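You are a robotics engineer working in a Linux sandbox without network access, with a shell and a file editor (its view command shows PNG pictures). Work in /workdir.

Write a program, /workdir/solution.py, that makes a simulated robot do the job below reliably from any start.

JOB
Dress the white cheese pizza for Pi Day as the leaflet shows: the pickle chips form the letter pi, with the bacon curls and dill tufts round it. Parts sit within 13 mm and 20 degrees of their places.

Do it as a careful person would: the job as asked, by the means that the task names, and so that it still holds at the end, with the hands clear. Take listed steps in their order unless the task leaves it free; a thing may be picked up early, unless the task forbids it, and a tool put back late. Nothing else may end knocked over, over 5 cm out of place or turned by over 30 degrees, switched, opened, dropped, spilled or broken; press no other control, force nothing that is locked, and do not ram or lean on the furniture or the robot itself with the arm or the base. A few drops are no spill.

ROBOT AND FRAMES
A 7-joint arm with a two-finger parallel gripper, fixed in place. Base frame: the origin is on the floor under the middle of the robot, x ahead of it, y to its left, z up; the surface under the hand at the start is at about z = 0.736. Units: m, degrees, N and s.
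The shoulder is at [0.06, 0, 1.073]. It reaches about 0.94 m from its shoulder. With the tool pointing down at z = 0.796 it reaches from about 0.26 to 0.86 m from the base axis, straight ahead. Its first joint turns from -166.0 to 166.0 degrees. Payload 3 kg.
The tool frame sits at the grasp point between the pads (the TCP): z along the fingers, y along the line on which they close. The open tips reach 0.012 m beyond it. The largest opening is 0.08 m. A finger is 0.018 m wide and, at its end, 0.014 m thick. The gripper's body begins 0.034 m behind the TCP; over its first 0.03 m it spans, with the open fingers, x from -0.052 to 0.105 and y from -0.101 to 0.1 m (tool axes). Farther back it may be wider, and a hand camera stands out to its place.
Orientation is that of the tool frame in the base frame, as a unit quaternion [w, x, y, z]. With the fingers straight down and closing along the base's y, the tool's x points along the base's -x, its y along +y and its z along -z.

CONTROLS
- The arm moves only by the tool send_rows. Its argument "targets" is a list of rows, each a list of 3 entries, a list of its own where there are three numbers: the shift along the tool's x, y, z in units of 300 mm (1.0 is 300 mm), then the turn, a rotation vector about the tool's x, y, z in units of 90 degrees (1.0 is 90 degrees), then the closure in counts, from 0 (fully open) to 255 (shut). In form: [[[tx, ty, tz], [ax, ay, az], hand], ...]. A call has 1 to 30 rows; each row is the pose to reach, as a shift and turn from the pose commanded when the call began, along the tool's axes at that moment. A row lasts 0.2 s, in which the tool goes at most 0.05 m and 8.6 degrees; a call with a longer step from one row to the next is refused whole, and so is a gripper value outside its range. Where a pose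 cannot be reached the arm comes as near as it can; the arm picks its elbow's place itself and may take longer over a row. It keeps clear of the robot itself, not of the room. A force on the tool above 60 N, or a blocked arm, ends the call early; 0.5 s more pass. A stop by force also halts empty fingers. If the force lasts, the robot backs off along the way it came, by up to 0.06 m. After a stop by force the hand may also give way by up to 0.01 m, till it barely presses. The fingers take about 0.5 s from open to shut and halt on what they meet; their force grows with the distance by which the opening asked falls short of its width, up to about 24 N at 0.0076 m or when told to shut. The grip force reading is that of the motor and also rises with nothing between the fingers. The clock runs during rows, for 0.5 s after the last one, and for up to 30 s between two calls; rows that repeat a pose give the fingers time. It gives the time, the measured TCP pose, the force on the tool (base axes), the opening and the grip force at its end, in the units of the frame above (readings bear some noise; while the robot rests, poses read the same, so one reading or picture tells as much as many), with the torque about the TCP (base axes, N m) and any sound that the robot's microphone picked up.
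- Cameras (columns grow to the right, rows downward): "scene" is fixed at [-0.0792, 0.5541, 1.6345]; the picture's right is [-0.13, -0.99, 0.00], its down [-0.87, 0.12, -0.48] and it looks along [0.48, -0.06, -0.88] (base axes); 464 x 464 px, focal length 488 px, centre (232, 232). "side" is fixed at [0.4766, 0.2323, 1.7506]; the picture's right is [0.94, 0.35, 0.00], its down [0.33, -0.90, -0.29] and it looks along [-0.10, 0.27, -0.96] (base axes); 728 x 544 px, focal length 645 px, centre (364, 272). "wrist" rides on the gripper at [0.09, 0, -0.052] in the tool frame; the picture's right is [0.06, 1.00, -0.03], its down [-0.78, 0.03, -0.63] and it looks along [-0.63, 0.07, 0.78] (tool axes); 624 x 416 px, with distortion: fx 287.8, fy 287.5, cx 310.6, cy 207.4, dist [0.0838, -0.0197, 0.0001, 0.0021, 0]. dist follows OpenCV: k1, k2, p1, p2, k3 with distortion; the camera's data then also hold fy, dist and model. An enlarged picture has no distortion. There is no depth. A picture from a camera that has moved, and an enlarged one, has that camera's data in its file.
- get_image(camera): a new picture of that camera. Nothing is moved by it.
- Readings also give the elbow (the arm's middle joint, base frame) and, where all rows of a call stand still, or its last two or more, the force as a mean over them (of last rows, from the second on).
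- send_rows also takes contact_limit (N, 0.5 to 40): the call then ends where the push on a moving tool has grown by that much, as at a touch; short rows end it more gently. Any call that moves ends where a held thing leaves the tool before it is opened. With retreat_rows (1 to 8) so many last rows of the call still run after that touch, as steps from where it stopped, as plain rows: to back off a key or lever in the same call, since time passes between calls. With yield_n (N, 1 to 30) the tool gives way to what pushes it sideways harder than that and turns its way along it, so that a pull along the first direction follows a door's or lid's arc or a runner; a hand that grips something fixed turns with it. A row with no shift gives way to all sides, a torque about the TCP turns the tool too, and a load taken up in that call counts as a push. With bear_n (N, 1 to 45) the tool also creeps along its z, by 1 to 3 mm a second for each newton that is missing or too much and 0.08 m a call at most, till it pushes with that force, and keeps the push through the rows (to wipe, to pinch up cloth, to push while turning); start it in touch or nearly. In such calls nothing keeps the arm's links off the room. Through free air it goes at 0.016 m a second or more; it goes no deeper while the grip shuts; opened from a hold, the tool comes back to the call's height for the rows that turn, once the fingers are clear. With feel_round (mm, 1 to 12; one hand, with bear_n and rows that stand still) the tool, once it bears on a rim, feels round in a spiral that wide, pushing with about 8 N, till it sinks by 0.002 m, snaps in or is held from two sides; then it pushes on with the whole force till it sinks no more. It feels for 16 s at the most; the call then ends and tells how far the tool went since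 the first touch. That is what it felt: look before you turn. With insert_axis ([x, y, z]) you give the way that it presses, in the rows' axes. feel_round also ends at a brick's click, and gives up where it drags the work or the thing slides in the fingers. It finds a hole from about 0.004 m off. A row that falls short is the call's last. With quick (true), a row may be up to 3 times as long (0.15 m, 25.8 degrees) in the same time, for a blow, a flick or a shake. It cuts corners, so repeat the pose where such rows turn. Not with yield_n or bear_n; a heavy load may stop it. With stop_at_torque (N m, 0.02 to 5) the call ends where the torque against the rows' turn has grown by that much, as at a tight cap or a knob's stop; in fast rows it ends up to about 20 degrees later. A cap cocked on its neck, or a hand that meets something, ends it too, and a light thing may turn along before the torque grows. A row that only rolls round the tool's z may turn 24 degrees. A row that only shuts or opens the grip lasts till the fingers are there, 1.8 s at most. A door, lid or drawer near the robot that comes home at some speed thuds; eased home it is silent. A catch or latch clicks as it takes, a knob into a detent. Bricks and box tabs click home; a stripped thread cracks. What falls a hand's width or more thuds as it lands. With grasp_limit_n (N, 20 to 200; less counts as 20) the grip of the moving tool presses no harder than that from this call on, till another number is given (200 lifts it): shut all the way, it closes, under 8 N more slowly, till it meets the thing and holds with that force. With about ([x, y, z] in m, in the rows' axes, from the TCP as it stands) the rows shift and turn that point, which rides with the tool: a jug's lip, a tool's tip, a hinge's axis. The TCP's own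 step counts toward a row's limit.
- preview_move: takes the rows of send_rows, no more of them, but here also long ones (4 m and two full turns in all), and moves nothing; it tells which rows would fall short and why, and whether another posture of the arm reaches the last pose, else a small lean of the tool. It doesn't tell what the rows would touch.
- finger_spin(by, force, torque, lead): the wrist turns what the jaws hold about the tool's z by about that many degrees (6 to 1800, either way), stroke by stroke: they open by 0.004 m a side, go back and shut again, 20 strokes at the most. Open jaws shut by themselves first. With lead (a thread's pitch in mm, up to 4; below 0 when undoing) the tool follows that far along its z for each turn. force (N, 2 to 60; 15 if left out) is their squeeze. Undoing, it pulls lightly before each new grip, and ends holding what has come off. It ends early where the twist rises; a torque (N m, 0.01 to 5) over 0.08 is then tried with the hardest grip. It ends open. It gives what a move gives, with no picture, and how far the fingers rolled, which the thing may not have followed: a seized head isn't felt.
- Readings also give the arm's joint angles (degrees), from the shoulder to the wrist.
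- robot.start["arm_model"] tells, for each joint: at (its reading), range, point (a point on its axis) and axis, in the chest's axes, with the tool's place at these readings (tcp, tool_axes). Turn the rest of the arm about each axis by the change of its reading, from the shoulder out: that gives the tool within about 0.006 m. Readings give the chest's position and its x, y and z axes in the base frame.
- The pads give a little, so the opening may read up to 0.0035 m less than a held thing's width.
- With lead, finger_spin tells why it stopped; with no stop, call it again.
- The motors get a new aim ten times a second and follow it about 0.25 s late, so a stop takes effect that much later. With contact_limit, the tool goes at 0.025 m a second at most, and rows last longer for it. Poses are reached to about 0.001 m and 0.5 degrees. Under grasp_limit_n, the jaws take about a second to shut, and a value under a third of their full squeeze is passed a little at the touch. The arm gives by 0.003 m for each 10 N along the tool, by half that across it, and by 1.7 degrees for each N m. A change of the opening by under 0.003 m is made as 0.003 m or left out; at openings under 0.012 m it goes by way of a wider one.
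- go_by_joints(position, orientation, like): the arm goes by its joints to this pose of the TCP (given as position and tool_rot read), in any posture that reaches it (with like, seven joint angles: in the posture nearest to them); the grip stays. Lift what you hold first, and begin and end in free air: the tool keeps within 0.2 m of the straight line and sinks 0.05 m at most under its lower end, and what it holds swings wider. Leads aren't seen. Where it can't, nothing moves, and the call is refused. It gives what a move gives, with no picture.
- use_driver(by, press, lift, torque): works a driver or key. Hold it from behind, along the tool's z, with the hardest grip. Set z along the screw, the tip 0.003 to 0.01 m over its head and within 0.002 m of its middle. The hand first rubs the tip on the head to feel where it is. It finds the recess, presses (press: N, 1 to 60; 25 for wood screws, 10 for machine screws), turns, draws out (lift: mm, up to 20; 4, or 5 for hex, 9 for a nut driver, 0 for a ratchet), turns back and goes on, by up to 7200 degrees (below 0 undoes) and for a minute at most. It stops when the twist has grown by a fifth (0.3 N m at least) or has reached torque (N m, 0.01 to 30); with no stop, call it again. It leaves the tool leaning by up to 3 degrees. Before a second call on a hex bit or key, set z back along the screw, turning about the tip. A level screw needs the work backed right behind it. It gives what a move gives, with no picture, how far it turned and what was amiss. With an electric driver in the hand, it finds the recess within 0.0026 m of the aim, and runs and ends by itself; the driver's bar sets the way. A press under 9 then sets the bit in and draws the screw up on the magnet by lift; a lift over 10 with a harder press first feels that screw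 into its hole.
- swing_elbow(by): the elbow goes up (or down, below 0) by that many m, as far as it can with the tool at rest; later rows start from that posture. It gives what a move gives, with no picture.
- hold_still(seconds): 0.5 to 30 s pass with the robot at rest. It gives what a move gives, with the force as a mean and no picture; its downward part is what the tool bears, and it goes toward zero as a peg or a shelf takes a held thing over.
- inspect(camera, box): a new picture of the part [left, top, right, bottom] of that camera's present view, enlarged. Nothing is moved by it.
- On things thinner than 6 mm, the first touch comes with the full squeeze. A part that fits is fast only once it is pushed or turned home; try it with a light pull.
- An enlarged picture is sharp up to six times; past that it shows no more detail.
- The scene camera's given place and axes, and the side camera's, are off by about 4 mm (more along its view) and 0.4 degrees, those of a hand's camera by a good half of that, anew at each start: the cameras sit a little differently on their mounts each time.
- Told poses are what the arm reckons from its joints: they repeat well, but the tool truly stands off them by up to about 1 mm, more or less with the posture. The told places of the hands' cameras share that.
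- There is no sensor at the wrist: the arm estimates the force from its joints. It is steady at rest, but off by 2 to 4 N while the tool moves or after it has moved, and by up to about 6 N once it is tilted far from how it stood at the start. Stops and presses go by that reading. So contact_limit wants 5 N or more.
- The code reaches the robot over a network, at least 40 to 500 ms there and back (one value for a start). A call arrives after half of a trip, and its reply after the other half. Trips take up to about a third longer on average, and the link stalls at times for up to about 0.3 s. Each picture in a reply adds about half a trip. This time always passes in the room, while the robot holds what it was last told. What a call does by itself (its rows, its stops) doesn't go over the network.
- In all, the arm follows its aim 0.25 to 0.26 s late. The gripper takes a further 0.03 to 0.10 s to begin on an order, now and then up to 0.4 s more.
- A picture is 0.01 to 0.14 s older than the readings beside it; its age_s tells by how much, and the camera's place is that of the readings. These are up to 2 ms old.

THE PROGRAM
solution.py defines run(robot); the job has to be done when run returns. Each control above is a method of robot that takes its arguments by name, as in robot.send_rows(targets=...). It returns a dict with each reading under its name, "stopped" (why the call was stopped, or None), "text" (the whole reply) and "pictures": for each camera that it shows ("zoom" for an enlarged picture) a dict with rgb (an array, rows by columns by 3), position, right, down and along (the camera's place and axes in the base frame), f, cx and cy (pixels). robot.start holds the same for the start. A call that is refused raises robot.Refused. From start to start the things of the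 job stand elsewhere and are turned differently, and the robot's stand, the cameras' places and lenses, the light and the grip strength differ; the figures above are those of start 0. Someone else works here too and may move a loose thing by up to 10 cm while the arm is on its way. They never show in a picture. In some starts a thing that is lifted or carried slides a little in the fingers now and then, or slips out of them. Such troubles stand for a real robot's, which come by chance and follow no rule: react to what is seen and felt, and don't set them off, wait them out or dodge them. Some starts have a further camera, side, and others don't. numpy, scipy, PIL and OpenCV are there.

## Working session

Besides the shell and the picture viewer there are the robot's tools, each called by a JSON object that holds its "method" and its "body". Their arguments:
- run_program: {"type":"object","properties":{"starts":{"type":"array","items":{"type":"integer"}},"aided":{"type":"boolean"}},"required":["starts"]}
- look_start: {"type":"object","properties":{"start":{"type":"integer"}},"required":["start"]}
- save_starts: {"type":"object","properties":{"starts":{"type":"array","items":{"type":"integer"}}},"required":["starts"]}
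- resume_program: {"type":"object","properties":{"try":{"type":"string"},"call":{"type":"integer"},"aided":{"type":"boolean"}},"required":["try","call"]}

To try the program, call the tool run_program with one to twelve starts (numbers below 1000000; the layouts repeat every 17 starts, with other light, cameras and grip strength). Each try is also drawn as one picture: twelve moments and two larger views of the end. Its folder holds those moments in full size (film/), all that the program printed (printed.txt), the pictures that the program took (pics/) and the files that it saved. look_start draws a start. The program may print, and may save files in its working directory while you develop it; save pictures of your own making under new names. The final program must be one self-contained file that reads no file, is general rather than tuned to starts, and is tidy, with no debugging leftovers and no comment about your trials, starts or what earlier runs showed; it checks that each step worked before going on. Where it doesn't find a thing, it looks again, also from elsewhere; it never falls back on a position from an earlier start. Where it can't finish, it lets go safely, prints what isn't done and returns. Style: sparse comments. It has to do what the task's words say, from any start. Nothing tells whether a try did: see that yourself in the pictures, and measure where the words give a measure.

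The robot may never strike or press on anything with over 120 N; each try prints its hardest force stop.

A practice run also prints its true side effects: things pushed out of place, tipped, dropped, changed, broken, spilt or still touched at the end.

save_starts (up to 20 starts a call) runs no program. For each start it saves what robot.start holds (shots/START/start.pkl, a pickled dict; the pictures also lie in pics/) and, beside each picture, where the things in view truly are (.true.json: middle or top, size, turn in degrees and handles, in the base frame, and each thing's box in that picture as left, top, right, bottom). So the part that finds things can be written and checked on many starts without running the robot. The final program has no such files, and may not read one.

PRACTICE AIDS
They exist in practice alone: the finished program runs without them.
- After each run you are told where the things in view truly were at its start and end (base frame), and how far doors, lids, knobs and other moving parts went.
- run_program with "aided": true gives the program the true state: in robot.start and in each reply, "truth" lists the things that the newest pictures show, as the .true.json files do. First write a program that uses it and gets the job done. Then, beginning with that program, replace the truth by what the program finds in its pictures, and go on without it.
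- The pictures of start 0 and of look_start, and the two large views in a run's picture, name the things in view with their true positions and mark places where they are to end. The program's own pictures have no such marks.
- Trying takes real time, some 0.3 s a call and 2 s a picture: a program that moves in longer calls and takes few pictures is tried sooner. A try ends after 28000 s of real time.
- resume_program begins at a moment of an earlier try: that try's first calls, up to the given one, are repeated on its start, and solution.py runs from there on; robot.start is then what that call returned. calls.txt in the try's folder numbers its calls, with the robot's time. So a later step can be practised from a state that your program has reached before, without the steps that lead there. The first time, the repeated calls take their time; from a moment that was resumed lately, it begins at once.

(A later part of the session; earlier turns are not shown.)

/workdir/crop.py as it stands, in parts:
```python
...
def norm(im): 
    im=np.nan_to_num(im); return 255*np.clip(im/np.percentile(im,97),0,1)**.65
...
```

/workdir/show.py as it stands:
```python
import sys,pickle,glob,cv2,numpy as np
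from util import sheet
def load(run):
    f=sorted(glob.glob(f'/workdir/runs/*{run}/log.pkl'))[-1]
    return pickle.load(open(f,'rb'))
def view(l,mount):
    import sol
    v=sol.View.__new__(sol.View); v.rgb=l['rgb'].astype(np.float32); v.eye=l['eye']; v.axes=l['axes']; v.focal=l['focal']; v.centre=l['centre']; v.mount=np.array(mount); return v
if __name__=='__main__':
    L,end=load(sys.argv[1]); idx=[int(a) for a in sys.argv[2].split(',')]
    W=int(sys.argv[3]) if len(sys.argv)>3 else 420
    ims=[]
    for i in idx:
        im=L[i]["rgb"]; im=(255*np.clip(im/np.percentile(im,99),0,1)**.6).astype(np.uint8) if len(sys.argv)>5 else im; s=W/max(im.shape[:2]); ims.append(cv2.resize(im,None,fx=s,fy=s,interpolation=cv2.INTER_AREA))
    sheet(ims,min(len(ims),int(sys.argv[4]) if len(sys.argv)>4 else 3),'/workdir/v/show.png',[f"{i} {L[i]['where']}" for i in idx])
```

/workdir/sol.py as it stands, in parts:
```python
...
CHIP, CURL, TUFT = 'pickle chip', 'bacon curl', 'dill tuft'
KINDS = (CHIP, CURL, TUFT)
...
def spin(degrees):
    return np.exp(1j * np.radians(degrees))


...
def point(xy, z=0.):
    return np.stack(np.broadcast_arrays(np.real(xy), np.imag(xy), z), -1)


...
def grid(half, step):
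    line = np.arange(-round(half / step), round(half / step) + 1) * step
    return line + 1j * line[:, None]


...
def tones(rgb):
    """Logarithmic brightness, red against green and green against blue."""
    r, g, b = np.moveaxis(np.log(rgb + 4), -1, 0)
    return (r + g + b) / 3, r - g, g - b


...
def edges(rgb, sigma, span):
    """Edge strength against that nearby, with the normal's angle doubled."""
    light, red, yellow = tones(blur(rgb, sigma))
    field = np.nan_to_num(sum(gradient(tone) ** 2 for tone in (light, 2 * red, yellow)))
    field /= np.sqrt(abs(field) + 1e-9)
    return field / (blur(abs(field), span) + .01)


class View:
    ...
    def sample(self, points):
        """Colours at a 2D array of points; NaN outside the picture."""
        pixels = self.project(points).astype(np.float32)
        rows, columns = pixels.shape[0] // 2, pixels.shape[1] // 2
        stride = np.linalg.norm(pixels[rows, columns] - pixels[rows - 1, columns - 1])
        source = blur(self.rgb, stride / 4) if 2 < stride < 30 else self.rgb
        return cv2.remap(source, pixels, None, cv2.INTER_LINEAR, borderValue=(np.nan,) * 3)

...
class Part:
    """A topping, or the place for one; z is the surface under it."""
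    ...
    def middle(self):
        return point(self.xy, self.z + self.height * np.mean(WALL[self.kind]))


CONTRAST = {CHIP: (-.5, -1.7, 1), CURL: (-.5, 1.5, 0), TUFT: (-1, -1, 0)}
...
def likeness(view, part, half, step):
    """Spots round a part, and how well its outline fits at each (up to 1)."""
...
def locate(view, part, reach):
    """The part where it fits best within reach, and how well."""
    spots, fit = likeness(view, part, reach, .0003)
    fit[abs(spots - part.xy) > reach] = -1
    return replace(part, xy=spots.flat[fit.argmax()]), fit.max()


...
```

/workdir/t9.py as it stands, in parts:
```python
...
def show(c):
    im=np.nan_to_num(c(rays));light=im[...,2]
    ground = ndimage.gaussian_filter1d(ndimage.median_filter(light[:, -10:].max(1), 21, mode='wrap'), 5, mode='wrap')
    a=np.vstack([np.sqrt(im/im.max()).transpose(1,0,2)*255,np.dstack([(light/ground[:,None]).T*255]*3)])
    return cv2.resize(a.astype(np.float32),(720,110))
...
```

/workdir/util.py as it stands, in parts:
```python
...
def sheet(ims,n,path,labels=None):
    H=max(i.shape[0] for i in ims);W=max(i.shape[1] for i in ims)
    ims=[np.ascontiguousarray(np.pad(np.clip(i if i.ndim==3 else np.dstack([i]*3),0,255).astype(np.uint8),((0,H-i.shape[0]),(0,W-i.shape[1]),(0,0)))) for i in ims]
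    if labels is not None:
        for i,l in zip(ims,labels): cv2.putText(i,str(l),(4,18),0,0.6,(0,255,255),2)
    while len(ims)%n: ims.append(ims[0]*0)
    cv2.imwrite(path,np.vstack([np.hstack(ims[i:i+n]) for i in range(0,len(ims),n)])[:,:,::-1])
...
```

```bash
cd /workdir && python tr.py 042_start10 | cut -c1-420 | sed -n 30,75p
```

```text
examine  <tuft .791,.172 tNone> @646s V118:.88/2
C tuft .789,.173 t164 > .631,.452 c6.1 y31>127 drop5 @650s V119:.88/1 f6.1 V120:.18/12 V122:.69/8
examine  <tuft .625,.457 tNone> @676s V123:.82/9
examine  <tuft .840,.212 tNone> @679s V124:.88/3
C tuft .837,.213 t116 > .737,.215 c9.2 y161>164 tilt-7 @683s V125:.87/0 f5.6 V126:.07/12 V127:.88/0
examine  <tuft .736,.215 tNone> @706s V128:.89/0
C tuft .736,.215 t119 > .618,.361 c4.2 y-16>125 drop5 @708s V129:.88/0 f4.0 V130:.14/12 V132:.81/0
examine  <tuft .618,.361 tNone> @738s V133:.86/0
examine  <tuft .888,.258 tNone> @740s V134:.89/3
C tuft .885,.260 t333 > .463,.436 c10.2 y200>127 tilt-28 drop5 @744s V135:.88/0 #403feel:TOUCH #405feel:TOUCH short3 f3.5 V136:.32/5 V138:.87/2
examine  <tuft .464,.437 tNone> @774s V139:.87/0
review  @776s measure_pizza V141 <pizza 0.5494,0.4207 z0.7704 R0.1540 t260.0> survey parts [13, 3, 3] unknown 0 boards 2
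examine  <curl .635,.404 t259> @804s V151:.84/0
examine  <curl .525,.498 t261> @808s V152:.84/0
examine  <curl .512,.339 t259> @811s V153:.83/0
examine  <tuft .464,.437 t261> @814s V154:.88/0
examine  <tuft .619,.360 t261> @816s V155:.86/1
examine  <tuft .630,.452 t262> @820s V156:.79/5
review  @822s measure_pizza V158 <pizza 0.5492,0.4207 z0.7704 R0.1540 t260.0> survey parts [12, 3, 3] unknown 1 boards 2
examine  <curl .634,.404 t259> @861s V174:.84/0
examine  <curl .524,.498 t260> @866s V175:.84/1
examine  <curl .512,.339 t261> @868s V176:.84/0
examine  <tuft .619,.360 t261> @871s V177:.88/1
examine  <tuft .464,.437 t261> @874s V178:.88/0
examine  <tuft .630,.452 tNone> @877s V179:.78/5
C tuft .625,.451 t263 > .337,.565 c1.4 y129>154 @880s V180:.74/6 PICK-NO CARRY-NO
review  @883s measure_pizza V182 <pizza 0.5494,0.4209 z0.7704 R0.1540 t260.0> survey parts [13, 3, 3] unknown 2 boards 2
examine  <curl .635,.404 t260> @917s V195:.84/0
examine  <curl .512,.339 t260> @921s V196:.84/0
examine  <curl .525,.498 t260> @924s V197:.83/0
examine  <tuft .464,.437 t261> @926s V198:.88/0
examine  <tuft .619,.360 t261> @929s V199:.89/1
examine  <tuft .628,.454 tNone> @932s V200:.79/4
review  @934s measure_pizza V202 <pizza 0.5494,0.4207 z0.7704 R0.1540 t260.0> survey parts [12, 3, 3] unknown 1 boards 2
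examine  <curl .634,.404 t259> @974s V218:.84/1
examine  <curl .525,.498 t261> @978s V219:.84/1
examine  <curl .512,.339 t260> @981s V220:.84/0
examine  <tuft .619,.360 t261> @984s V221:.88/1
examine  <tuft .464,.437 t261> @986s V222:.88/0
examine  <tuft .630,.452 tNone> @990s V223:.78/5
C tuft .625,.451 t262 > .631,.450 c7.1 y-51>-53 drop5 @993s V224:.84/1 #559feel:TOUCH #561feel:TOUCH short5 PICK-NO CARRY-NO
review  @1010s measure_pizza V226 <pizza 0.5494,0.4207 z0.7704 R0.1540 t260.0> survey parts [13, 3, 3] unknown 2 boards 2
examine  <curl .635,.404 t260> @1046s V239:.84/0
examine  <curl .525,.498 t261> @1050s V240:.84/1
examine  <curl .512,.339 t260> @1053s V241:.84/0
examine  <tuft .619,.360 t261> @1056s V242:.89/1
```

```bash
cd /workdir && python show.py 042_start10 120,121,122,123,156,179 420 3 g
```

```text
(no output)
```

View /workdir/v/show.png

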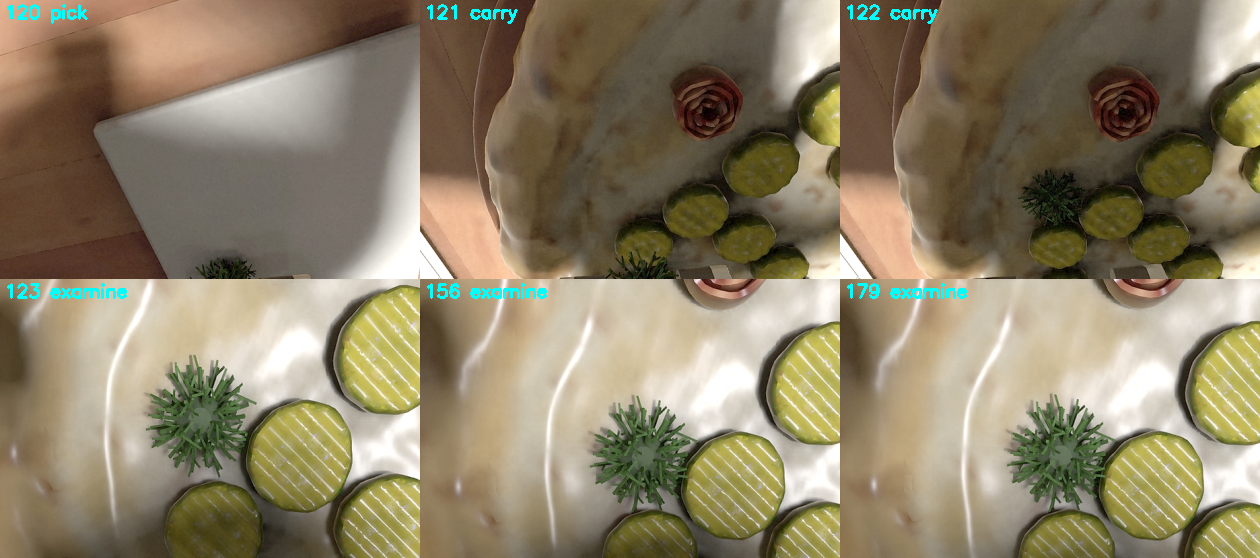

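```bash
cd /workdir && cat src/z_debug.py && cat crop.py && sed -n 1,200p src/a_core.py
```

```text
# ---- development wrapper ----
import pickle, sys, time, traceback
_run = run
_LOG = []
_F = open('trace.txt', 'w')
def _fmt(v):
    if isinstance(v, Part): return f"<{v.kind.split()[1]} {v.xy.real:.4f},{v.xy.imag:.4f} z{v.z:.4f} t{None if v.turn is None else round(float(v.turn))}>"
    if isinstance(v, Way): return f'{_fmt(v.goal)} c{v.cost:.1f} y{v.pick_yaw:.0f}>{v.place_yaw:.0f} tilt{v.tilt} drop{v.drop*1e3:.0f}'
    if isinstance(v, Pizza): return f"<pizza {v.xy.real:.4f},{v.xy.imag:.4f} z{v.z:.4f} R{v.radius:.4f} t{v.turn}>"
    if isinstance(v, View): return f"V{getattr(v, 'n', '')}"
    if isinstance(v, (tuple, list)): return '(' + ' '.join(map(_fmt, v[:5])) + ')'
    if isinstance(v, (float, complex, np.number, np.ndarray)): return np.array2string(np.round(v, 4), suppress_small=True)
    if isinstance(v, (Job, Arm)): return ''
    return str(v)[:40]
def _say(*a): print(*a, file=_F, flush=True)
def _trace(owner, name, enter=False):
    f = getattr(owner, name)
    def g(*a, **k):
        s = ' '.join(map(_fmt, a))
        if enter: _say(f"> {name} {s} @{a[0].arm.reply['clock']:.0f}s")
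        r = f(*a, **k)
        _say(f'  {name} {"" if enter else s} -> {_fmt(r)}' + (f' {_fmt(a[0].pizza)}' if name.startswith('measure') else '') + (f' parts {[sum(p.kind == q for p in a[0].parts) for q in KINDS]} unknown {sum(p.turn is None for p in a[0].parts)} boards {len(a[0].boards)} mount {_fmt(a[0].arm.mount)}' if name == 'survey' else ''))
        return r
    setattr(owner, name, g)
for _n in ('carry', 'examine', 'review', 'put_back', 'let_go'): _trace(Job, _n, True)
for _n in ('find_pizza', 'measure_pizza', 'measure_cheese', 'survey', 'pick', 'lower', 'pizza_stayed', 'in_hand', 'is_free', 'spot_is_free'):
    if hasattr(Job, _n): _trace(Job, _n)
_trace(Arm, 'touch')
_look = Arm.look
def _look2(self, points=None):
    v = _look(self, points); v.n = len(_LOG)
    fr = sys._getframe(1)
    while fr.f_code.co_name.startswith('look'): fr = fr.f_back
    loc = {k: dict(vars(x)) for k, x in fr.f_locals.items() if isinstance(x, Part)}
    _LOG.append(dict(where=fr.f_code.co_name, rgb=v.rgb.astype(np.uint8), eye=v.eye, axes=v.axes, focal=v.focal, centre=v.centre, pose=self.pose, hand=self.hand, loc=loc, truth=self.robot.truth, held=bool(_JOB[0].held), width=self.reply['width'], force=self.reply['grip_force']))
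    return v
Arm.look = _look2
_locate = locate
def locate(view, part, reach):
    r = _locate(view, part, reach); w = sys._getframe(1).f_code.co_name
    if w not in ('sight', 'fit_mount', 'turn_of', '<genexpr>'): _say(f'    locate[{w}] V{view.n} fit {r[1]:.2f} off {(r[0].xy - part.xy) * 1e3:.1f}')
    return r
_JOB = []
_init = Job.__init__
def _init2(self, robot):
    _JOB.append(self); _init(self, robot)
Job.__init__ = _init2
class _Robot:
    def __init__(self, robot):
        self.r = robot; self.start = robot.start; self.Refused = robot.Refused; self.truth = None; self.n = 0
    def __getattr__(self, name):
        def call(**k):
            self.n += 1
            try: r = getattr(self.r, name)(**k)
            except self.Refused as e:
                _say('    REFUSED', name, e); raise
            if 'truth' in r and r.get('pictures'): self.truth = r['truth']
            if name in ('send_rows', 'go_by_joints'):
                who = sys._getframe(2).f_code.co_name
                odd = [l for l in r['text'].split('\n') if l.split(':')[0] not in ('clock', 'position', 'tool_rot', 'contact_force', 'mean force', 'torque', 'width', 'grip_force', 'joint angles', 'elbow', 'chest position', 'chest axes', "joints allow a turn about the tool's z of")]
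                if r['stopped'] or odd or who == 'set_hand' or name != 'send_rows' or np.linalg.norm(r['contact_force']) > 8:
                    _say(f"    #{self.n} {who} w{r['width']*1e3:.1f}/{80*(1-_JOB[0].arm.hand/255):.1f} f{r['grip_force']} F{np.round(r['contact_force'])} q{np.round(r['joint angles']).astype(int)}", 'ODD' * bool(odd), str(odd)[:150] * bool(odd))
            return r
        return call
def run(robot):
    t0 = time.time()
    try: _run(_Robot(robot))
    finally:
        j = _JOB[0]
        end = dict(mount=j.arm.mount, board_z=j.board_z, pizza=vars(j.pizza), parts=[vars(p) for p in j.parts], places=[vars(j.place(d)) for d in j.steps], boards=[vars(b) for b in j.boards])
        if 'truth' in robot.start: end['truth'] = robot.get_image(camera='scene')['truth']; end['truth0'] = robot.start['truth']
        pickle.dump((_LOG, end), open('log.pkl', 'wb'))
        _say(f'real {time.time() - t0:.0f}s cpu {time.process_time():.0f}s')
import sys,numpy as np,cv2
from show import load,view
from util import sheet
from sol import *
def norm(im): 
    im=np.nan_to_num(im); return 255*np.clip(im/np.percentile(im,97),0,1)**.65
def held(l,m,n=200):
    v=view(l,m); A=attitude(*l['pose'][3:]); c=v.project(l['pose'][:3]+A[:,2]*.008); s=v.focal*.026/.11
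    g=grid(1,2/n); return norm(remap(blur(v.rgb,.6),complex(*c)+s*g))
def top(l,m,key='part',n=200,k=2.2):
    v=view(l,m); p=Part(**l['loc'][key]); p=locate(v,p,.008)[0]
    return norm(v.sample(point(p.xy+p.radius*k*grid(1,2/n).conj(),p.z+p.height*.8)))
if __name__=='__main__':
    ims=[];lab=[]
    for a in sys.argv[1:]:
        if '_' in a: L,e=load(a); continue
        f=held if a[0]=='h' else top
        for i in map(int,a[1:].split(',')): ims.append(f(L[i],e['mount'])); lab.append(i)
    sheet(ims,min(6,len(ims)),'/workdir/v/show.png',lab)
"""Dresses the pizza as the leaflet behind it shows.

Places on the table are complex numbers x + iy in the base frame; angles are in degrees.
"""
from contextlib import suppress
from dataclasses import dataclass, replace
from itertools import product

import cv2
import numpy as np
from scipy import ndimage
from scipy.optimize import least_squares, linear_sum_assignment
from scipy.signal import fftconvolve
from scipy.spatial.transform import Rotation

CHIP, CURL, TUFT = 'pickle chip', 'bacon curl', 'dill tuft'
KINDS = (CHIP, CURL, TUFT)
HEIGHT_PER_RADIUS = {CHIP: .66, CURL: 1.16, TUFT: .95}
SYMMETRY = {CHIP: 180, CURL: 360, TUFT: 360}
TABLE = .736
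SHOULDER = np.array([.06, 0, 1.073])
UP = np.array([0, 0, 1.])
DEGREES = np.arange(360)


class Trouble(Exception):
    pass


def spin(degrees):
    return np.exp(1j * np.radians(degrees))


def wrap(degrees, period=360):
    return (degrees + period / 2) % period - period / 2


def point(xy, z=0.):
    return np.stack(np.broadcast_arrays(np.real(xy), np.imag(xy), z), -1)


def level(points):
    return points[..., 0] + 1j * points[..., 1]


def bearing(xy):
    return np.angle(xy - level(SHOULDER), deg=True)


def grid(half, step):
    line = np.arange(-round(half / step), round(half / step) + 1) * step
    return line + 1j * line[:, None]


def polar(radii):
    return np.multiply.outer(spin(DEGREES), radii)


def remap(image, pixels, outside=0):
    maps = pixels.real.astype(np.float32), pixels.imag.astype(np.float32)
    return cv2.remap(image, *maps, cv2.INTER_LINEAR, borderValue=(outside,) * 3)


def blur(image, sigma):
    return cv2.GaussianBlur(np.asarray(image, np.float32), (0, 0), sigma)


def smooth(image, sigma):
    """A blur that does not spread NaN."""
    known = np.isfinite(image)
    return np.where(known, blur(np.nan_to_num(image), sigma) / (blur(known, sigma) + 1e-6), np.float32(np.nan))


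def disc(radius):
    return (abs(grid(radius, 1)) <= radius).astype(np.uint8)


def opened(mask, radius):
    return cv2.morphologyEx(mask.astype(np.uint8), cv2.MORPH_OPEN, disc(radius)) > 0


def blobs(mask, smallest, largest=np.inf):
    count, labels, stats, _ = cv2.connectedComponentsWithStats(mask.astype(np.uint8))
    return [labels == i for i in range(1, count) if smallest <= stats[i, cv2.CC_STAT_AREA] <= largest]


def peaks(image, apart, least):
    """Indices of an image's local maxima, the highest first."""
    tops = (image == ndimage.maximum_filter(image, 2 * apart + 1)) & (image > least)
    found = []
    for index in sorted(zip(*np.nonzero(tops)), key=lambda i: -image[i]):
        if all(abs(np.subtract(index, other)).max() > apart for other in found):
            found.append(index)
    return found


def tones(rgb):
    """Logarithmic brightness, red against green and green against blue."""
    r, g, b = np.moveaxis(np.log(rgb + 4), -1, 0)
    return (r + g + b) / 3, r - g, g - b


def gradient(image):
    return (cv2.Sobel(image, -1, 1, 0) + 1j * cv2.Sobel(image, -1, 0, 1)) / 8


def edges(rgb, sigma, span):
    """Edge strength against that nearby, with the normal's angle doubled."""
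    light, red, yellow = tones(blur(rgb, sigma))
    field = np.nan_to_num(sum(gradient(tone) ** 2 for tone in (light, 2 * red, yellow)))
    field /= np.sqrt(abs(field) + 1e-9)
    return field / (blur(abs(field), span) + .01)


class View:
    """A picture with its camera."""

    def __init__(self, picture):
        self.rgb = np.asarray(picture['rgb'], np.float32)
        self.eye = np.array(picture['position'], float)
        self.axes = np.stack([picture[k] for k in ('right', 'down', 'along')], 1)
        self.focal = picture['f']
        self.centre = np.array([picture['cx'], picture['cy']]) - .5
        self.mount = np.zeros(6)

    def project(self, points):
        turn = Rotation.from_rotvec(self.mount[3:]).as_matrix()
        local = ((points - self.eye) @ self.axes - self.mount[:3]) @ turn
        return local[..., :2] / np.maximum(local[..., 2:], 1e-3) * self.focal + self.centre

    def hit(self, pixel, z):
        """Where the ray through a pixel meets the height z."""
        eye = self.eye + self.axes @ self.mount[:3]
        ray = self.axes @ Rotation.from_rotvec(self.mount[3:]).apply(np.append((pixel - self.centre) / self.focal, 1))
        return complex(level(eye + ray * (z - eye[2]) / ray[2]))

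    def sample(self, points):
        """Colours at a 2D array of points; NaN outside the picture."""
        pixels = self.project(points).astype(np.float32)
        rows, columns = pixels.shape[0] // 2, pixels.shape[1] // 2
        stride = np.linalg.norm(pixels[rows, columns] - pixels[rows - 1, columns - 1])
        source = blur(self.rgb, stride / 4) if 2 < stride < 30 else self.rgb
        return cv2.remap(source, pixels, None, cv2.INTER_LINEAR, borderValue=(np.nan,) * 3)

    def slant(self, spot):
        """How far a point seems to move outward for each metre that it rises."""
        return level(spot - self.eye) / (self.eye[2] - spot[..., 2])
```

```bash
cd /workdir && cat > t30.py <<'E'
import sys,numpy as np,cv2
from show import load,view
from util import sheet
from sol import *
from crop import norm
L,e=load(sys.argv[1]); ims=[];lab=[]
for i in map(int,sys.argv[2].split(',')):
    l=L[i]; v=view(l,e['mount']); p=Part(**l['loc'].get('goal',l['loc']['part']))
    s,f=locate(v,p,.012); print(i,np.round(p.xy,4),np.round(s.xy,4),round(f,2),round(p.radius,4),round(p.z,4),np.round(l['pose'],3))
    spots,fit=likeness(v,p,.012,.0003)
    rgb=v.sample(point(spots,p.middle[2])); im=np.ascontiguousarray(norm(rgb).astype(np.uint8))
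    c=(s.xy-spots[0,0])/.0003; cv2.circle(im,(int(c.real),int(c.imag)),int(p.radius/.0003),(255,0,0),1)
    sh=np.nan_to_num(np.tensordot(CONTRAST[p.kind],tones(rgb),1)); sh=(sh-sh[sh!=0].min())/np.ptp(sh[sh!=0])
    ims.append(np.vstack([im,np.dstack([np.clip(sh,0,1)*255]*3).astype(np.uint8),np.dstack([np.clip(fit,0,1)*255]*3).astype(np.uint8)])); lab.append(i)
sheet(ims,len(ims),'v/show.png',lab)
E
python t30.py 042_start10 122,123,156,179,180
```

```text
122 (0.6314+0.4521j) (0.6257+0.4572j) 0.69 0.0128 0.7704 [  0.631   0.452   0.833 127.535   0.565]
123 (0.6257+0.4572j) (0.6335+0.453j) 0.82 0.0128 0.7704 [  0.576   0.509   0.872 128.516 -14.13 ]
156 (0.6302+0.4528j) (0.6254+0.4516j) 0.79 0.0128 0.7704 [  0.58    0.505   0.874 128.448 -13.764]
179 (0.6301+0.4527j) (0.6253+0.4512j) 0.78 0.0128 0.7704 [  0.58    0.504   0.874 128.697 -13.968]
180 (0.6253+0.4512j) (0.6211+0.456j) 0.74 0.0128 0.7704 [  0.625   0.451   0.834 128.408  -0.31 ]
```

View /workdir/v/show.png

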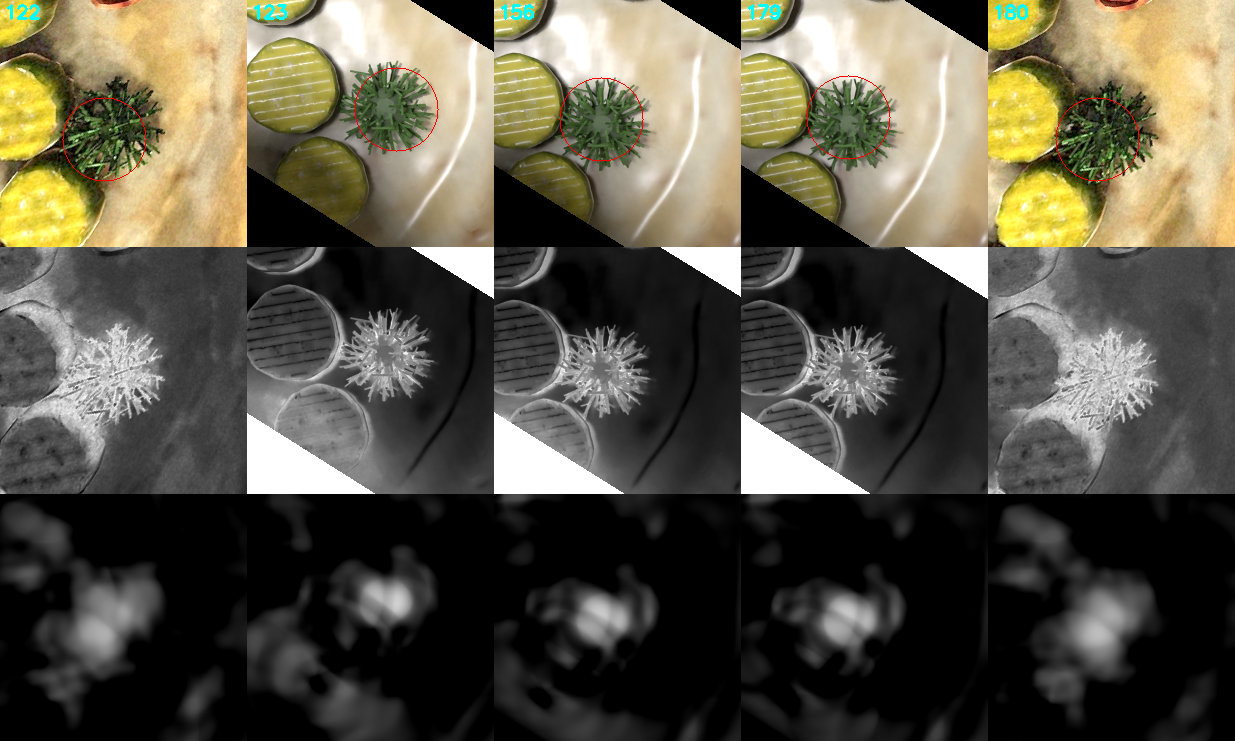

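```bash
cd /workdir && cat > t31.py <<'E'
import sys,numpy as np,cv2
from show import load,view
from util import sheet
from sol import *
from crop import norm
L,e=load(sys.argv[1]); xy=complex(sys.argv[2]); a,b=map(int,sys.argv[3:5]); ims=[];lab=[]
for i in range(a,b):
    l=L[i]; v=view(l,e['mount'])
    T=[(x['name'][-4:],np.round(x['centre'],4).tolist(),x['yaw']) for x in l['truth'] or [] if 'centre' in x and abs(complex(*x['centre'][:2])-xy)<.036]
    rgb=v.sample(point(xy+grid(.035,.0004),e['pizza']['z']+.006))
    ok=np.isfinite(rgb[87,87]).all()
    print(i,l['where'],ok,T)
    if ok:
        im=np.ascontiguousarray(norm(rgb).astype(np.uint8)); cv2.circle(im,(87,87),32,(255,0,0),1); ims.append(im); lab.append(i)
sheet(ims,min(7,len(ims)),'v/show.png',lab)
E
python t31.py 042_start10 .631+.452j 121 157
```

```text
121 carry True [('chip', [0.608, 0.473, 0.776], -102.0), ('chip', [0.6, 0.444, 0.776], -99.0)]
122 carry True [('chip', [0.61, 0.475, 0.776], -102.0), ('chip', [0.602, 0.446, 0.776], -99.0)]
123 examine True [('chip', [0.61, 0.475, 0.776], -102.0), ('chip', [0.602, 0.446, 0.776], -99.0)]
124 examine False [('chip', [0.61, 0.475, 0.776], -102.0), ('chip', [0.602, 0.446, 0.776], -99.0)]
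125 pick False [('chip', [0.61, 0.475, 0.776], -102.0), ('chip', [0.602, 0.446, 0.776], -99.0)]
126 pick False [('chip', [0.61, 0.475, 0.776], -102.0), ('chip', [0.602, 0.446, 0.776], -99.0)]
127 carry False [('chip', [0.61, 0.475, 0.776], -102.0), ('chip', [0.602, 0.446, 0.776], -99.0)]
128 examine False [('chip', [0.61, 0.475, 0.776], -102.0), ('chip', [0.602, 0.446, 0.776], -99.0)]
129 pick False [('chip', [0.61, 0.475, 0.776], -102.0), ('chip', [0.602, 0.446, 0.776], -99.0)]
130 pick False [('chip', [0.61, 0.475, 0.776], -102.0), ('chip', [0.602, 0.446, 0.776], -99.0)]
131 carry False [('chip', [0.61, 0.475, 0.776], -102.0), ('chip', [0.602, 0.446, 0.776], -99.0)]
132 carry False [('chip', [0.61, 0.475, 0.776], -102.0), ('chip', [0.602, 0.446, 0.776], -99.0)]
133 examine False [('chip', [0.61, 0.475, 0.776], -102.0), ('chip', [0.602, 0.446, 0.776], -99.0)]
134 examine False [('chip', [0.61, 0.475, 0.776], -102.0), ('chip', [0.602, 0.446, 0.776], -99.0)]
135 pick False [('chip', [0.61, 0.475, 0.776], -102.0), ('chip', [0.602, 0.446, 0.776], -99.0)]
136 pick False [('chip', [0.61, 0.475, 0.776], -102.0), ('chip', [0.602, 0.446, 0.776], -99.0)]
137 carry False [('chip', [0.61, 0.475, 0.776], -102.0), ('chip', [0.602, 0.446, 0.776], -99.0)]
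138 carry False [('chip', [0.608, 0.475, 0.776], -101.0), ('chip', [0.6, 0.446, 0.776], -99.0)]
139 examine False [('chip', [0.608, 0.475, 0.776], -101.0), ('chip', [0.6, 0.446, 0.776], -99.0)]
140 measure_pizza True [('chip', [0.608, 0.475, 0.776], -101.0), ('chip', [0.6, 0.446, 0.776], -99.0)]
141 measure_pizza True [('chip', [0.608, 0.475, 0.776], -101.0), ('chip', [0.6, 0.446, 0.776], -99.0)]
142 survey True [('chip', [0.608, 0.475, 0.776], -101.0), ('chip', [0.6, 0.446, 0.776], -99.0)]
143 survey False [('chip', [0.608, 0.475, 0.776], -101.0), ('chip', [0.6, 0.446, 0.776], -99.0)]
144 survey False [('chip', [0.608, 0.475, 0.776], -101.0), ('chip', [0.6, 0.446, 0.776], -99.0)]
145 survey True [('chip', [0.608, 0.475, 0.776], -101.0), ('chip', [0.6, 0.446, 0.776], -99.0)]
146 survey False [('chip', [0.608, 0.475, 0.776], -101.0), ('chip', [0.6, 0.446, 0.776], -99.0)]
147 survey False [('chip', [0.608, 0.475, 0.776], -101.0), ('chip', [0.6, 0.446, 0.776], -99.0)]
148 review True [('chip', [0.608, 0.475, 0.776], -101.0), ('chip', [0.6, 0.446, 0.776], -99.0)]
149 review True [('chip', [0.608, 0.475, 0.776], -101.0), ('chip', [0.6, 0.446, 0.776], -99.0)]
150 review True [('chip', [0.608, 0.475, 0.776], -101.0), ('chip', [0.6, 0.446, 0.776], -99.0)]
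151 examine False [('chip', [0.608, 0.475, 0.776], -101.0), ('chip', [0.6, 0.446, 0.776], -99.0)]
152 examine False [('chip', [0.608, 0.475, 0.776], -101.0), ('chip', [0.6, 0.446, 0.776], -99.0)]
153 examine False [('chip', [0.608, 0.475, 0.776], -101.0), ('chip', [0.6, 0.446, 0.776], -99.0)]
154 examine False [('chip', [0.608, 0.475, 0.776], -101.0), ('chip', [0.6, 0.446, 0.776], -99.0)]
155 examine False [('chip', [0.608, 0.475, 0.776], -101.0), ('chip', [0.6, 0.446, 0.776], -99.0)]
156 examine True [('chip', [0.608, 0.475, 0.776], -101.0), ('chip', [0.6, 0.446, 0.776], -99.0)]
```

View /workdir/v/show.png

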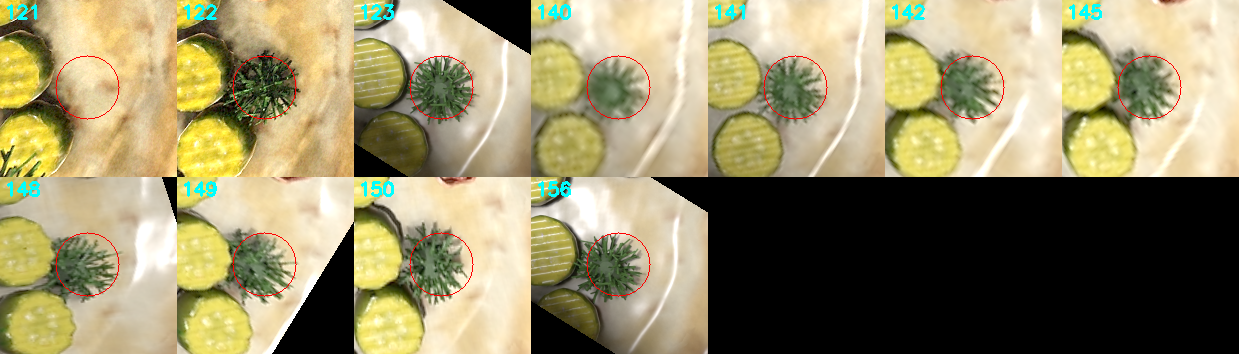

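```bash
cd /workdir && cat > t32.py <<'E'
import sys,glob,numpy as np
from show import load
from sol import *
for f in sorted(sum((glob.glob(f'runs/{a}*/log.pkl') for a in sys.argv[1:]),[])):
    r=f.split('/')[1]; L,e=load(r); c=e['pizza']['xy']; prev=None; out=[]
    for i,l in enumerate(L):
        T=np.array([complex(*x['centre'][:2]) for x in l['truth'] or [] if x['name'] in KINDS and abs(complex(*x['centre'][:2])-c)<.13])
        if prev is not None and len(T)>2 and len(prev)>2:
            d=np.array([t-prev[abs(prev-t).argmin()] for t in T]); d=d[abs(d)<.012]
            if len(d) and (abs(d)>.0009).mean()>.5:
                k=l['loc'].get('part',{}).get('kind','')[-4:]
                out.append(f"V{i} {l['where']} {k} {np.round(d.mean()*1e3,1)} n{(abs(d)>.0009).sum()}/{len(d)} at r{abs(complex(*l['pose'][:2])-c):.3f} dir{np.angle(complex(*l['pose'][:2])-c,deg=True):.0f} yaw{l['pose'][3]:.0f} tilt{l['pose'][4]:.0f}")
        prev=T
    print(r,*out,sep='\n   ')
E
python t32.py 040 041 042; grep -n "V119" -A14 runs/042_start10/trace.txt | cut -c1-200; python - <<'E'
import pickle
L,e=pickle.load(open('/workdir/runs/042_start10/log.pkl','rb'))
print({x['name'] for x in e['truth']}); print([x for x in e['truth'] if x['name'] not in('pickle chip','bacon curl')])
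E
```

```text
040_start35
040_start40
040_start41
041_start42
041_start43
041_start44
041_start45
   V113 carry tuft (-0.2+1.4j) n16/16 at r0.083 dir90 yaw201 tilt-0
041_start46
   V143 carry tuft (-0.4+0.3j) n9/16 at r0.078 dir128 yaw56 tilt-0
041_start47
041_start48
   V39 carry chip (-0.6+1j) n5/5 at r0.110 dir169 yaw38 tilt0
   V47 carry chip (-0.3+0.7j) n6/7 at r0.051 dir107 yaw40 tilt0
   V59 carry chip (1+0.6j) n9/10 at r0.026 dir84 yaw127 tilt-0
   V119 carry tuft (0.4+1.5j) n14/15 at r0.101 dir100 yaw-5 tilt0
   V125 measure_pizza  (3.8+0.7j) n6/6 at r0.118 dir163 yaw140 tilt-27
   V165 carry tuft (1.3+1.8j) n13/13 at r0.097 dir-133 yaw197 tilt-23
041_start49
041_start50
042_start10
   V122 carry tuft (2.4+1.3j) n16/16 at r0.088 dir20 yaw128 tilt1
   V138 carry tuft (-1.6-0.2j) n16/16 at r0.110 dir159 yaw126 tilt-28
042_start19
042_start43
   V129 carry tuft (-0.8-0.1j) n13/16 at r0.090 dir149 yaw111 tilt-23
042_start47
042_start48
   V137 carry tuft (0.4+0.9j) n14/16 at r0.080 dir67 yaw-5 tilt-0
   V143 carry tuft (-0.5-0.3j) n11/16 at r0.094 dir-153 yaw178 tilt-23
042_start9
   V129 carry tuft (-0.9-0.1j) n14/16 at r0.093 dir148 yaw115 tilt-23
244:    locate[pick] V119 fit 0.88 off -0.6+0.3j
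245-  lower  [ 0.7891  0.1739  0.7674 31.3788  0.    ] -> -0.0002
246-    #353 set_hand w22.4/20.4 f6.1 F[-0. -0. -1.] q[ 22  61 -12  70  13  51 -24]  
247-    locate[pick] V120 fit 0.18 off -9.3-7.5j
248-  pick  <tuft 0.7897,0.1736 z0.7499 t164> 31.3788 0 -> True
249-  pizza_stayed  V121 0.6314+0.4521j -> True
250-  lower  [  0.6314   0.4521   0.7928 127.3788   0.    ] -> -0.
251-    #360 set_hand w29.4/29.8 f0.0 F[-1.  0. -0.] q[ 34  53   6  80  -6  47 -86]  
252-    locate[carry] V122 fit 0.69 off -5.7+5.1j
253-> examine  <tuft 0.6257,0.4572 z0.7704 tNone> @676s
254-    locate[examine] V123 fit 0.82 off 7.8-4.2j
255-  examine  -> True
256-  carry  -> True
257-> examine  <tuft 0.8401,0.2123 z0.7499 tNone> @679s
258-    locate[examine] V124 fit 0.88 off -2.4+1.2j
{'bacon curl', 'pickle chip'}
[]
```

```bash
cd /workdir && cat > t33.py <<'E'
import sys,glob,pickle,numpy as np,cv2
from show import load,view
from sol import *
D=[]
for f in sorted(sum((glob.glob(f'runs/{a}*/log.pkl') for a in ('040','041','042')),[])):
    r=f.split('/')[1]; L,e=load(r); n=0
    for i,l in enumerate(L):
        if l['where'] in('carry','examine') and l['loc']['part']['kind']==TUFT and not l['held']:
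            p=l['loc'].get('goal',l['loc']['part'])
            on=abs(p['xy']-e['pizza']['xy'])<.15
            n+=on
            if n>10: break
            D.append(dict(run=r,i=i,l=l,mount=e['mount'],p=p,on=on))
pickle.dump(D,open('tufts.pkl','wb')); print(len(D),sum(d['on'] for d in D))
E
python t33.py; cat > t34.py <<'E'
import sys,glob,pickle,numpy as np,cv2
from show import load,view
from util import sheet
from crop import norm
from sol import *
D=pickle.load(open('tufts.pkl','rb')); ims=[];lab=[]
S=[d for d in D if d['on'] and d['l']['where']=='carry'][::3]
for d in S:
    v=view(d['l'],d['mount']); p=Part(**d['p']); rgb=v.sample(point(p.xy+grid(.03,.0004),p.middle[2])); t=tones(rgb)
    g=lambda a,lo,hi: np.dstack([np.clip((np.nan_to_num(a)-lo)/(hi-lo),0,1)*255]*3)
    ims.append(np.vstack([norm(rgb),g(-t[1],-.3,.6),g(t[2],0,1.5)]).astype(np.uint8)); lab.append(d['run'][-2:]+' '+str(d['i']))
sheet(ims,9,'v/show.png',lab)
E
python t34.py
```

```text
231 167
```

View /workdir/v/show.png

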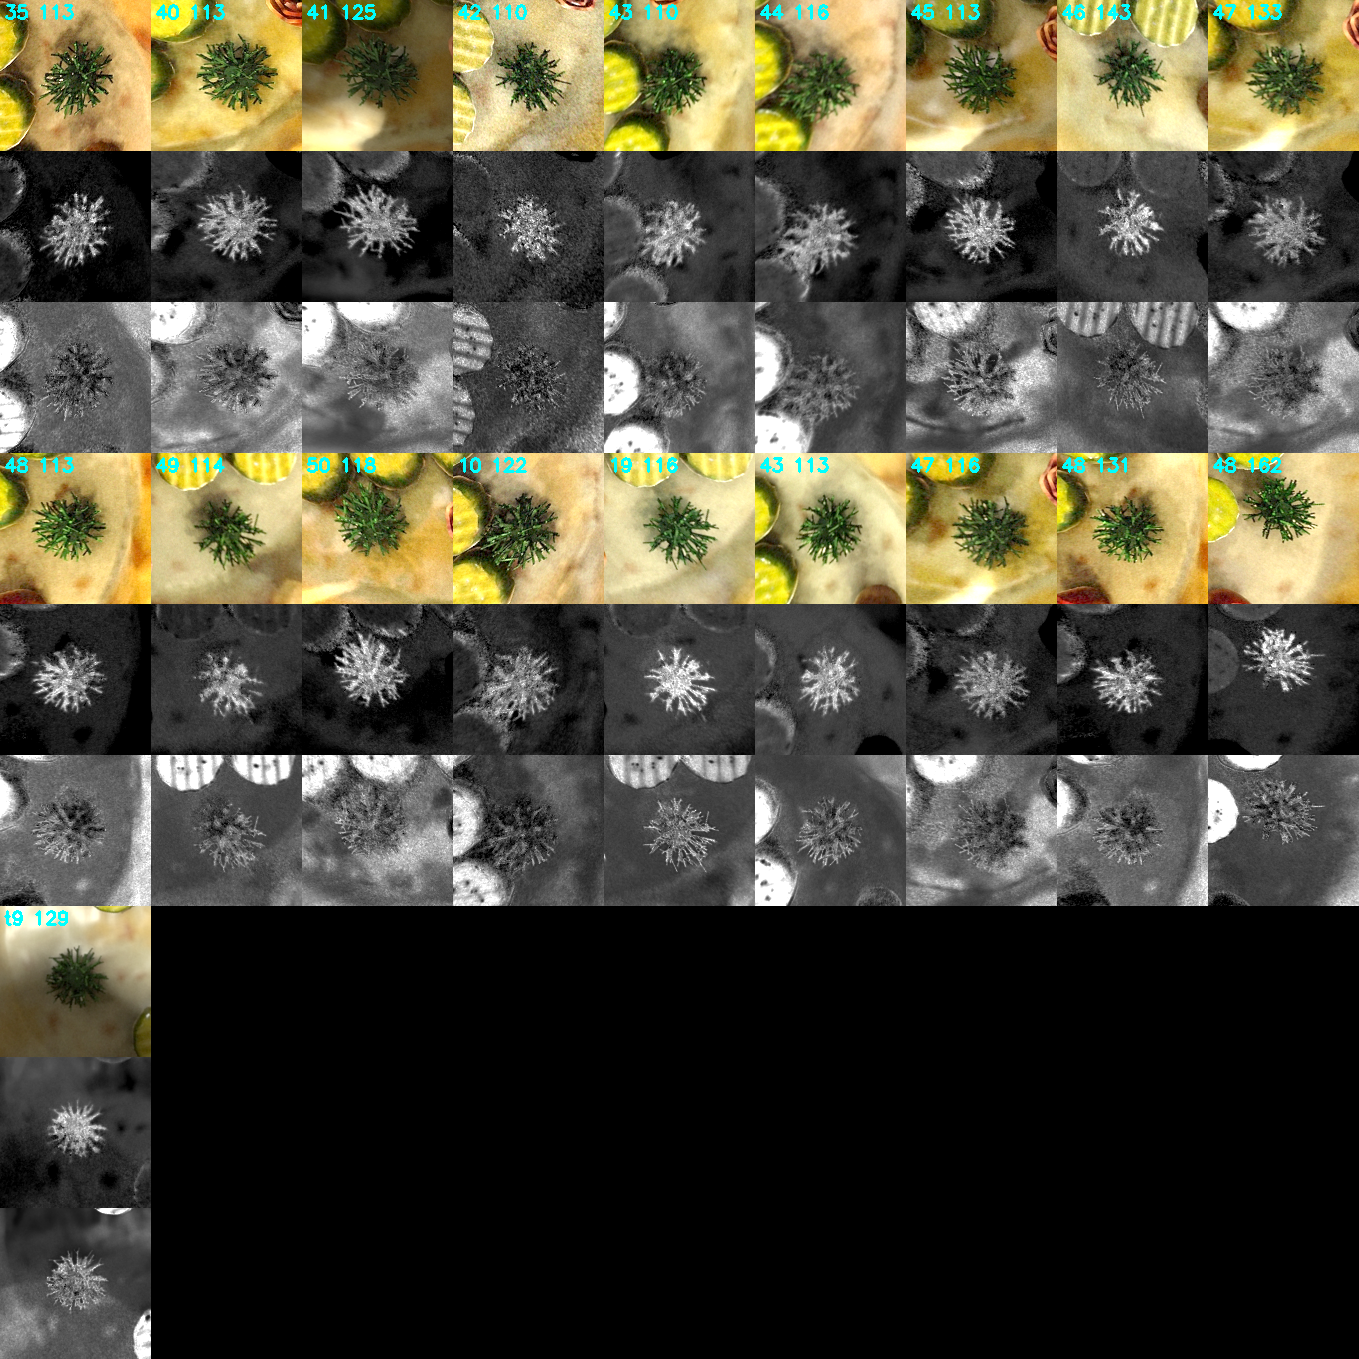

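```bash
cd /workdir && cat > t35.py <<'E'
import sys,glob,pickle,numpy as np,cv2
from show import load,view
from util import sheet
from crop import norm
from sol import *
D=pickle.load(open('tufts.pkl','rb'))
def star(v,p,spots,zf,sig=1,lo=.4,hi=1.05):
    field=edges(v.sample(point(spots,p.z+zf*p.height)),sig,8)
    rays=grid(p.radius*hi,.0003)
    k=-np.sign(rays).conj()**2*(abs(rays)>lo*p.radius)*(abs(rays)<hi*p.radius)
    return fftconvolve(field,k/abs(k).sum(),'same').real
def loc(v,p,zf,**k):
    spots,fit=likeness(v,p,.012,.0003); fit[abs(spots-p.xy)>.012]=-1
    old=spots.flat[fit.argmax()]
    s=star(v,p,spots,zf,**k); t=s+.5*fit
    return old,spots.flat[t.argmax()],s.flat[t.argmax()],fit.flat[t.argmax()],fit.max()
if __name__=='__main__':
  for zf in (0,.15,.275,.45):
    R={}
    for d in D: R[d['run'],d['i']]=loc(view(d['l'],d['mount']),Part(**d['p']),zf)
    P=[(d,R[d['run'],d['i']],R[d['run'],d['i']+1]) for d in D if d['l']['where']=='carry' and (d['run'],d['i']+1) in R]
    for k in (0,1):
        e=np.array([(a[k]-b[k])*spin(-d['l']['pose'][3]) for d,a,b in P])*1e3
        print(zf,k,len(e),np.round(e.mean(),2),np.round(np.sort(abs(e-e.mean()))[[len(e)//2,-5,-3,-2,-1]],1))
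    a=np.array([r[2:] for r in R.values()]); print(np.round(np.percentile(a,[0,2,10,50],axis=0),2).tolist())
E
python t35.py
```

```text
0 0 58 (0.88+0.48j) [1.2 2.8 3.3 7.  7.9]
0 1 58 (1.96+0.11j) [ 0.9  2.7  3.5  6.1 15.2]
[[0.07, -0.15, -0.04], [0.22, 0.66, 0.74], [0.28, 0.79, 0.81], [0.37, 0.87, 0.87]]
0.15 0 58 (0.88+0.48j) [1.2 2.8 3.3 7.  7.9]
0.15 1 58 (1.2+0.17j) [ 1.   3.   3.7  5.8 14.9]
[[0.07, -0.15, -0.04], [0.23, 0.71, 0.74], [0.27, 0.8, 0.81], [0.36, 0.87, 0.87]]
0.275 0 58 (0.88+0.48j) [1.2 2.8 3.3 7.  7.9]
0.275 1 58 (0.47+0.16j) [ 1.   2.1  3.1  5.7 14.3]
[[0.07, -0.15, -0.04], [0.23, 0.7, 0.74], [0.27, 0.8, 0.81], [0.35, 0.87, 0.87]]
0.45 0 58 (0.88+0.48j) [1.2 2.8 3.3 7.  7.9]
0.45 1 58 (-0.42+0.4j) [1.  2.  2.5 2.6 5.2]
[[0.04, -0.08, -0.04], [0.22, 0.7, 0.74], [0.26, 0.8, 0.81], [0.34, 0.87, 0.87]]
```

```bash
cd /workdir && cat > t36.py <<'E'
from t35 import *
R={};K={}
for d in D: R[d['run'],d['i']]=loc(view(d['l'],d['mount']),Part(**d['p']),.275); K[d['run'],d['i']]=d
P=[(d,K[d['run'],d['i']+1]) for d in D if d['l']['where']=='carry' and (d['run'],d['i']+1) in R]
P.sort(key=lambda p:-max(abs(R[p[0]['run'],p[0]['i']][k]-R[p[1]['run'],p[1]['i']][k]) for k in (0,1)))
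S=[x for p in P[:8] for x in p]+sorted(D,key=lambda d:-abs(R[d['run'],d['i']][0]-R[d['run'],d['i']][1]))[:8]
ims=[];lab=[]
for d in S:
    v=view(d['l'],d['mount']); p=Part(**d['p']); spots=p.xy+grid(.03,.0003); im=np.ascontiguousarray(norm(v.sample(point(spots,p.middle[2]))).astype(np.uint8))
    r=R[d['run'],d['i']]
    for xy,col in zip(r[:2],((255,0,0),(0,80,255))):
        c=(xy-spots[0,0])/.0003; cv2.circle(im,(int(c.real),int(c.imag)),int(p.radius/.0003),col,1); cv2.circle(im,(int(c.real),int(c.imag)),2,col,-1)
    ims.append(im); lab.append(f"{d['run'][-2:]} {d['i']} {r[2]:.2f}")
sheet(ims,6,'v/show.png',lab)
E
python t36.py
```

```text
(no output)
```

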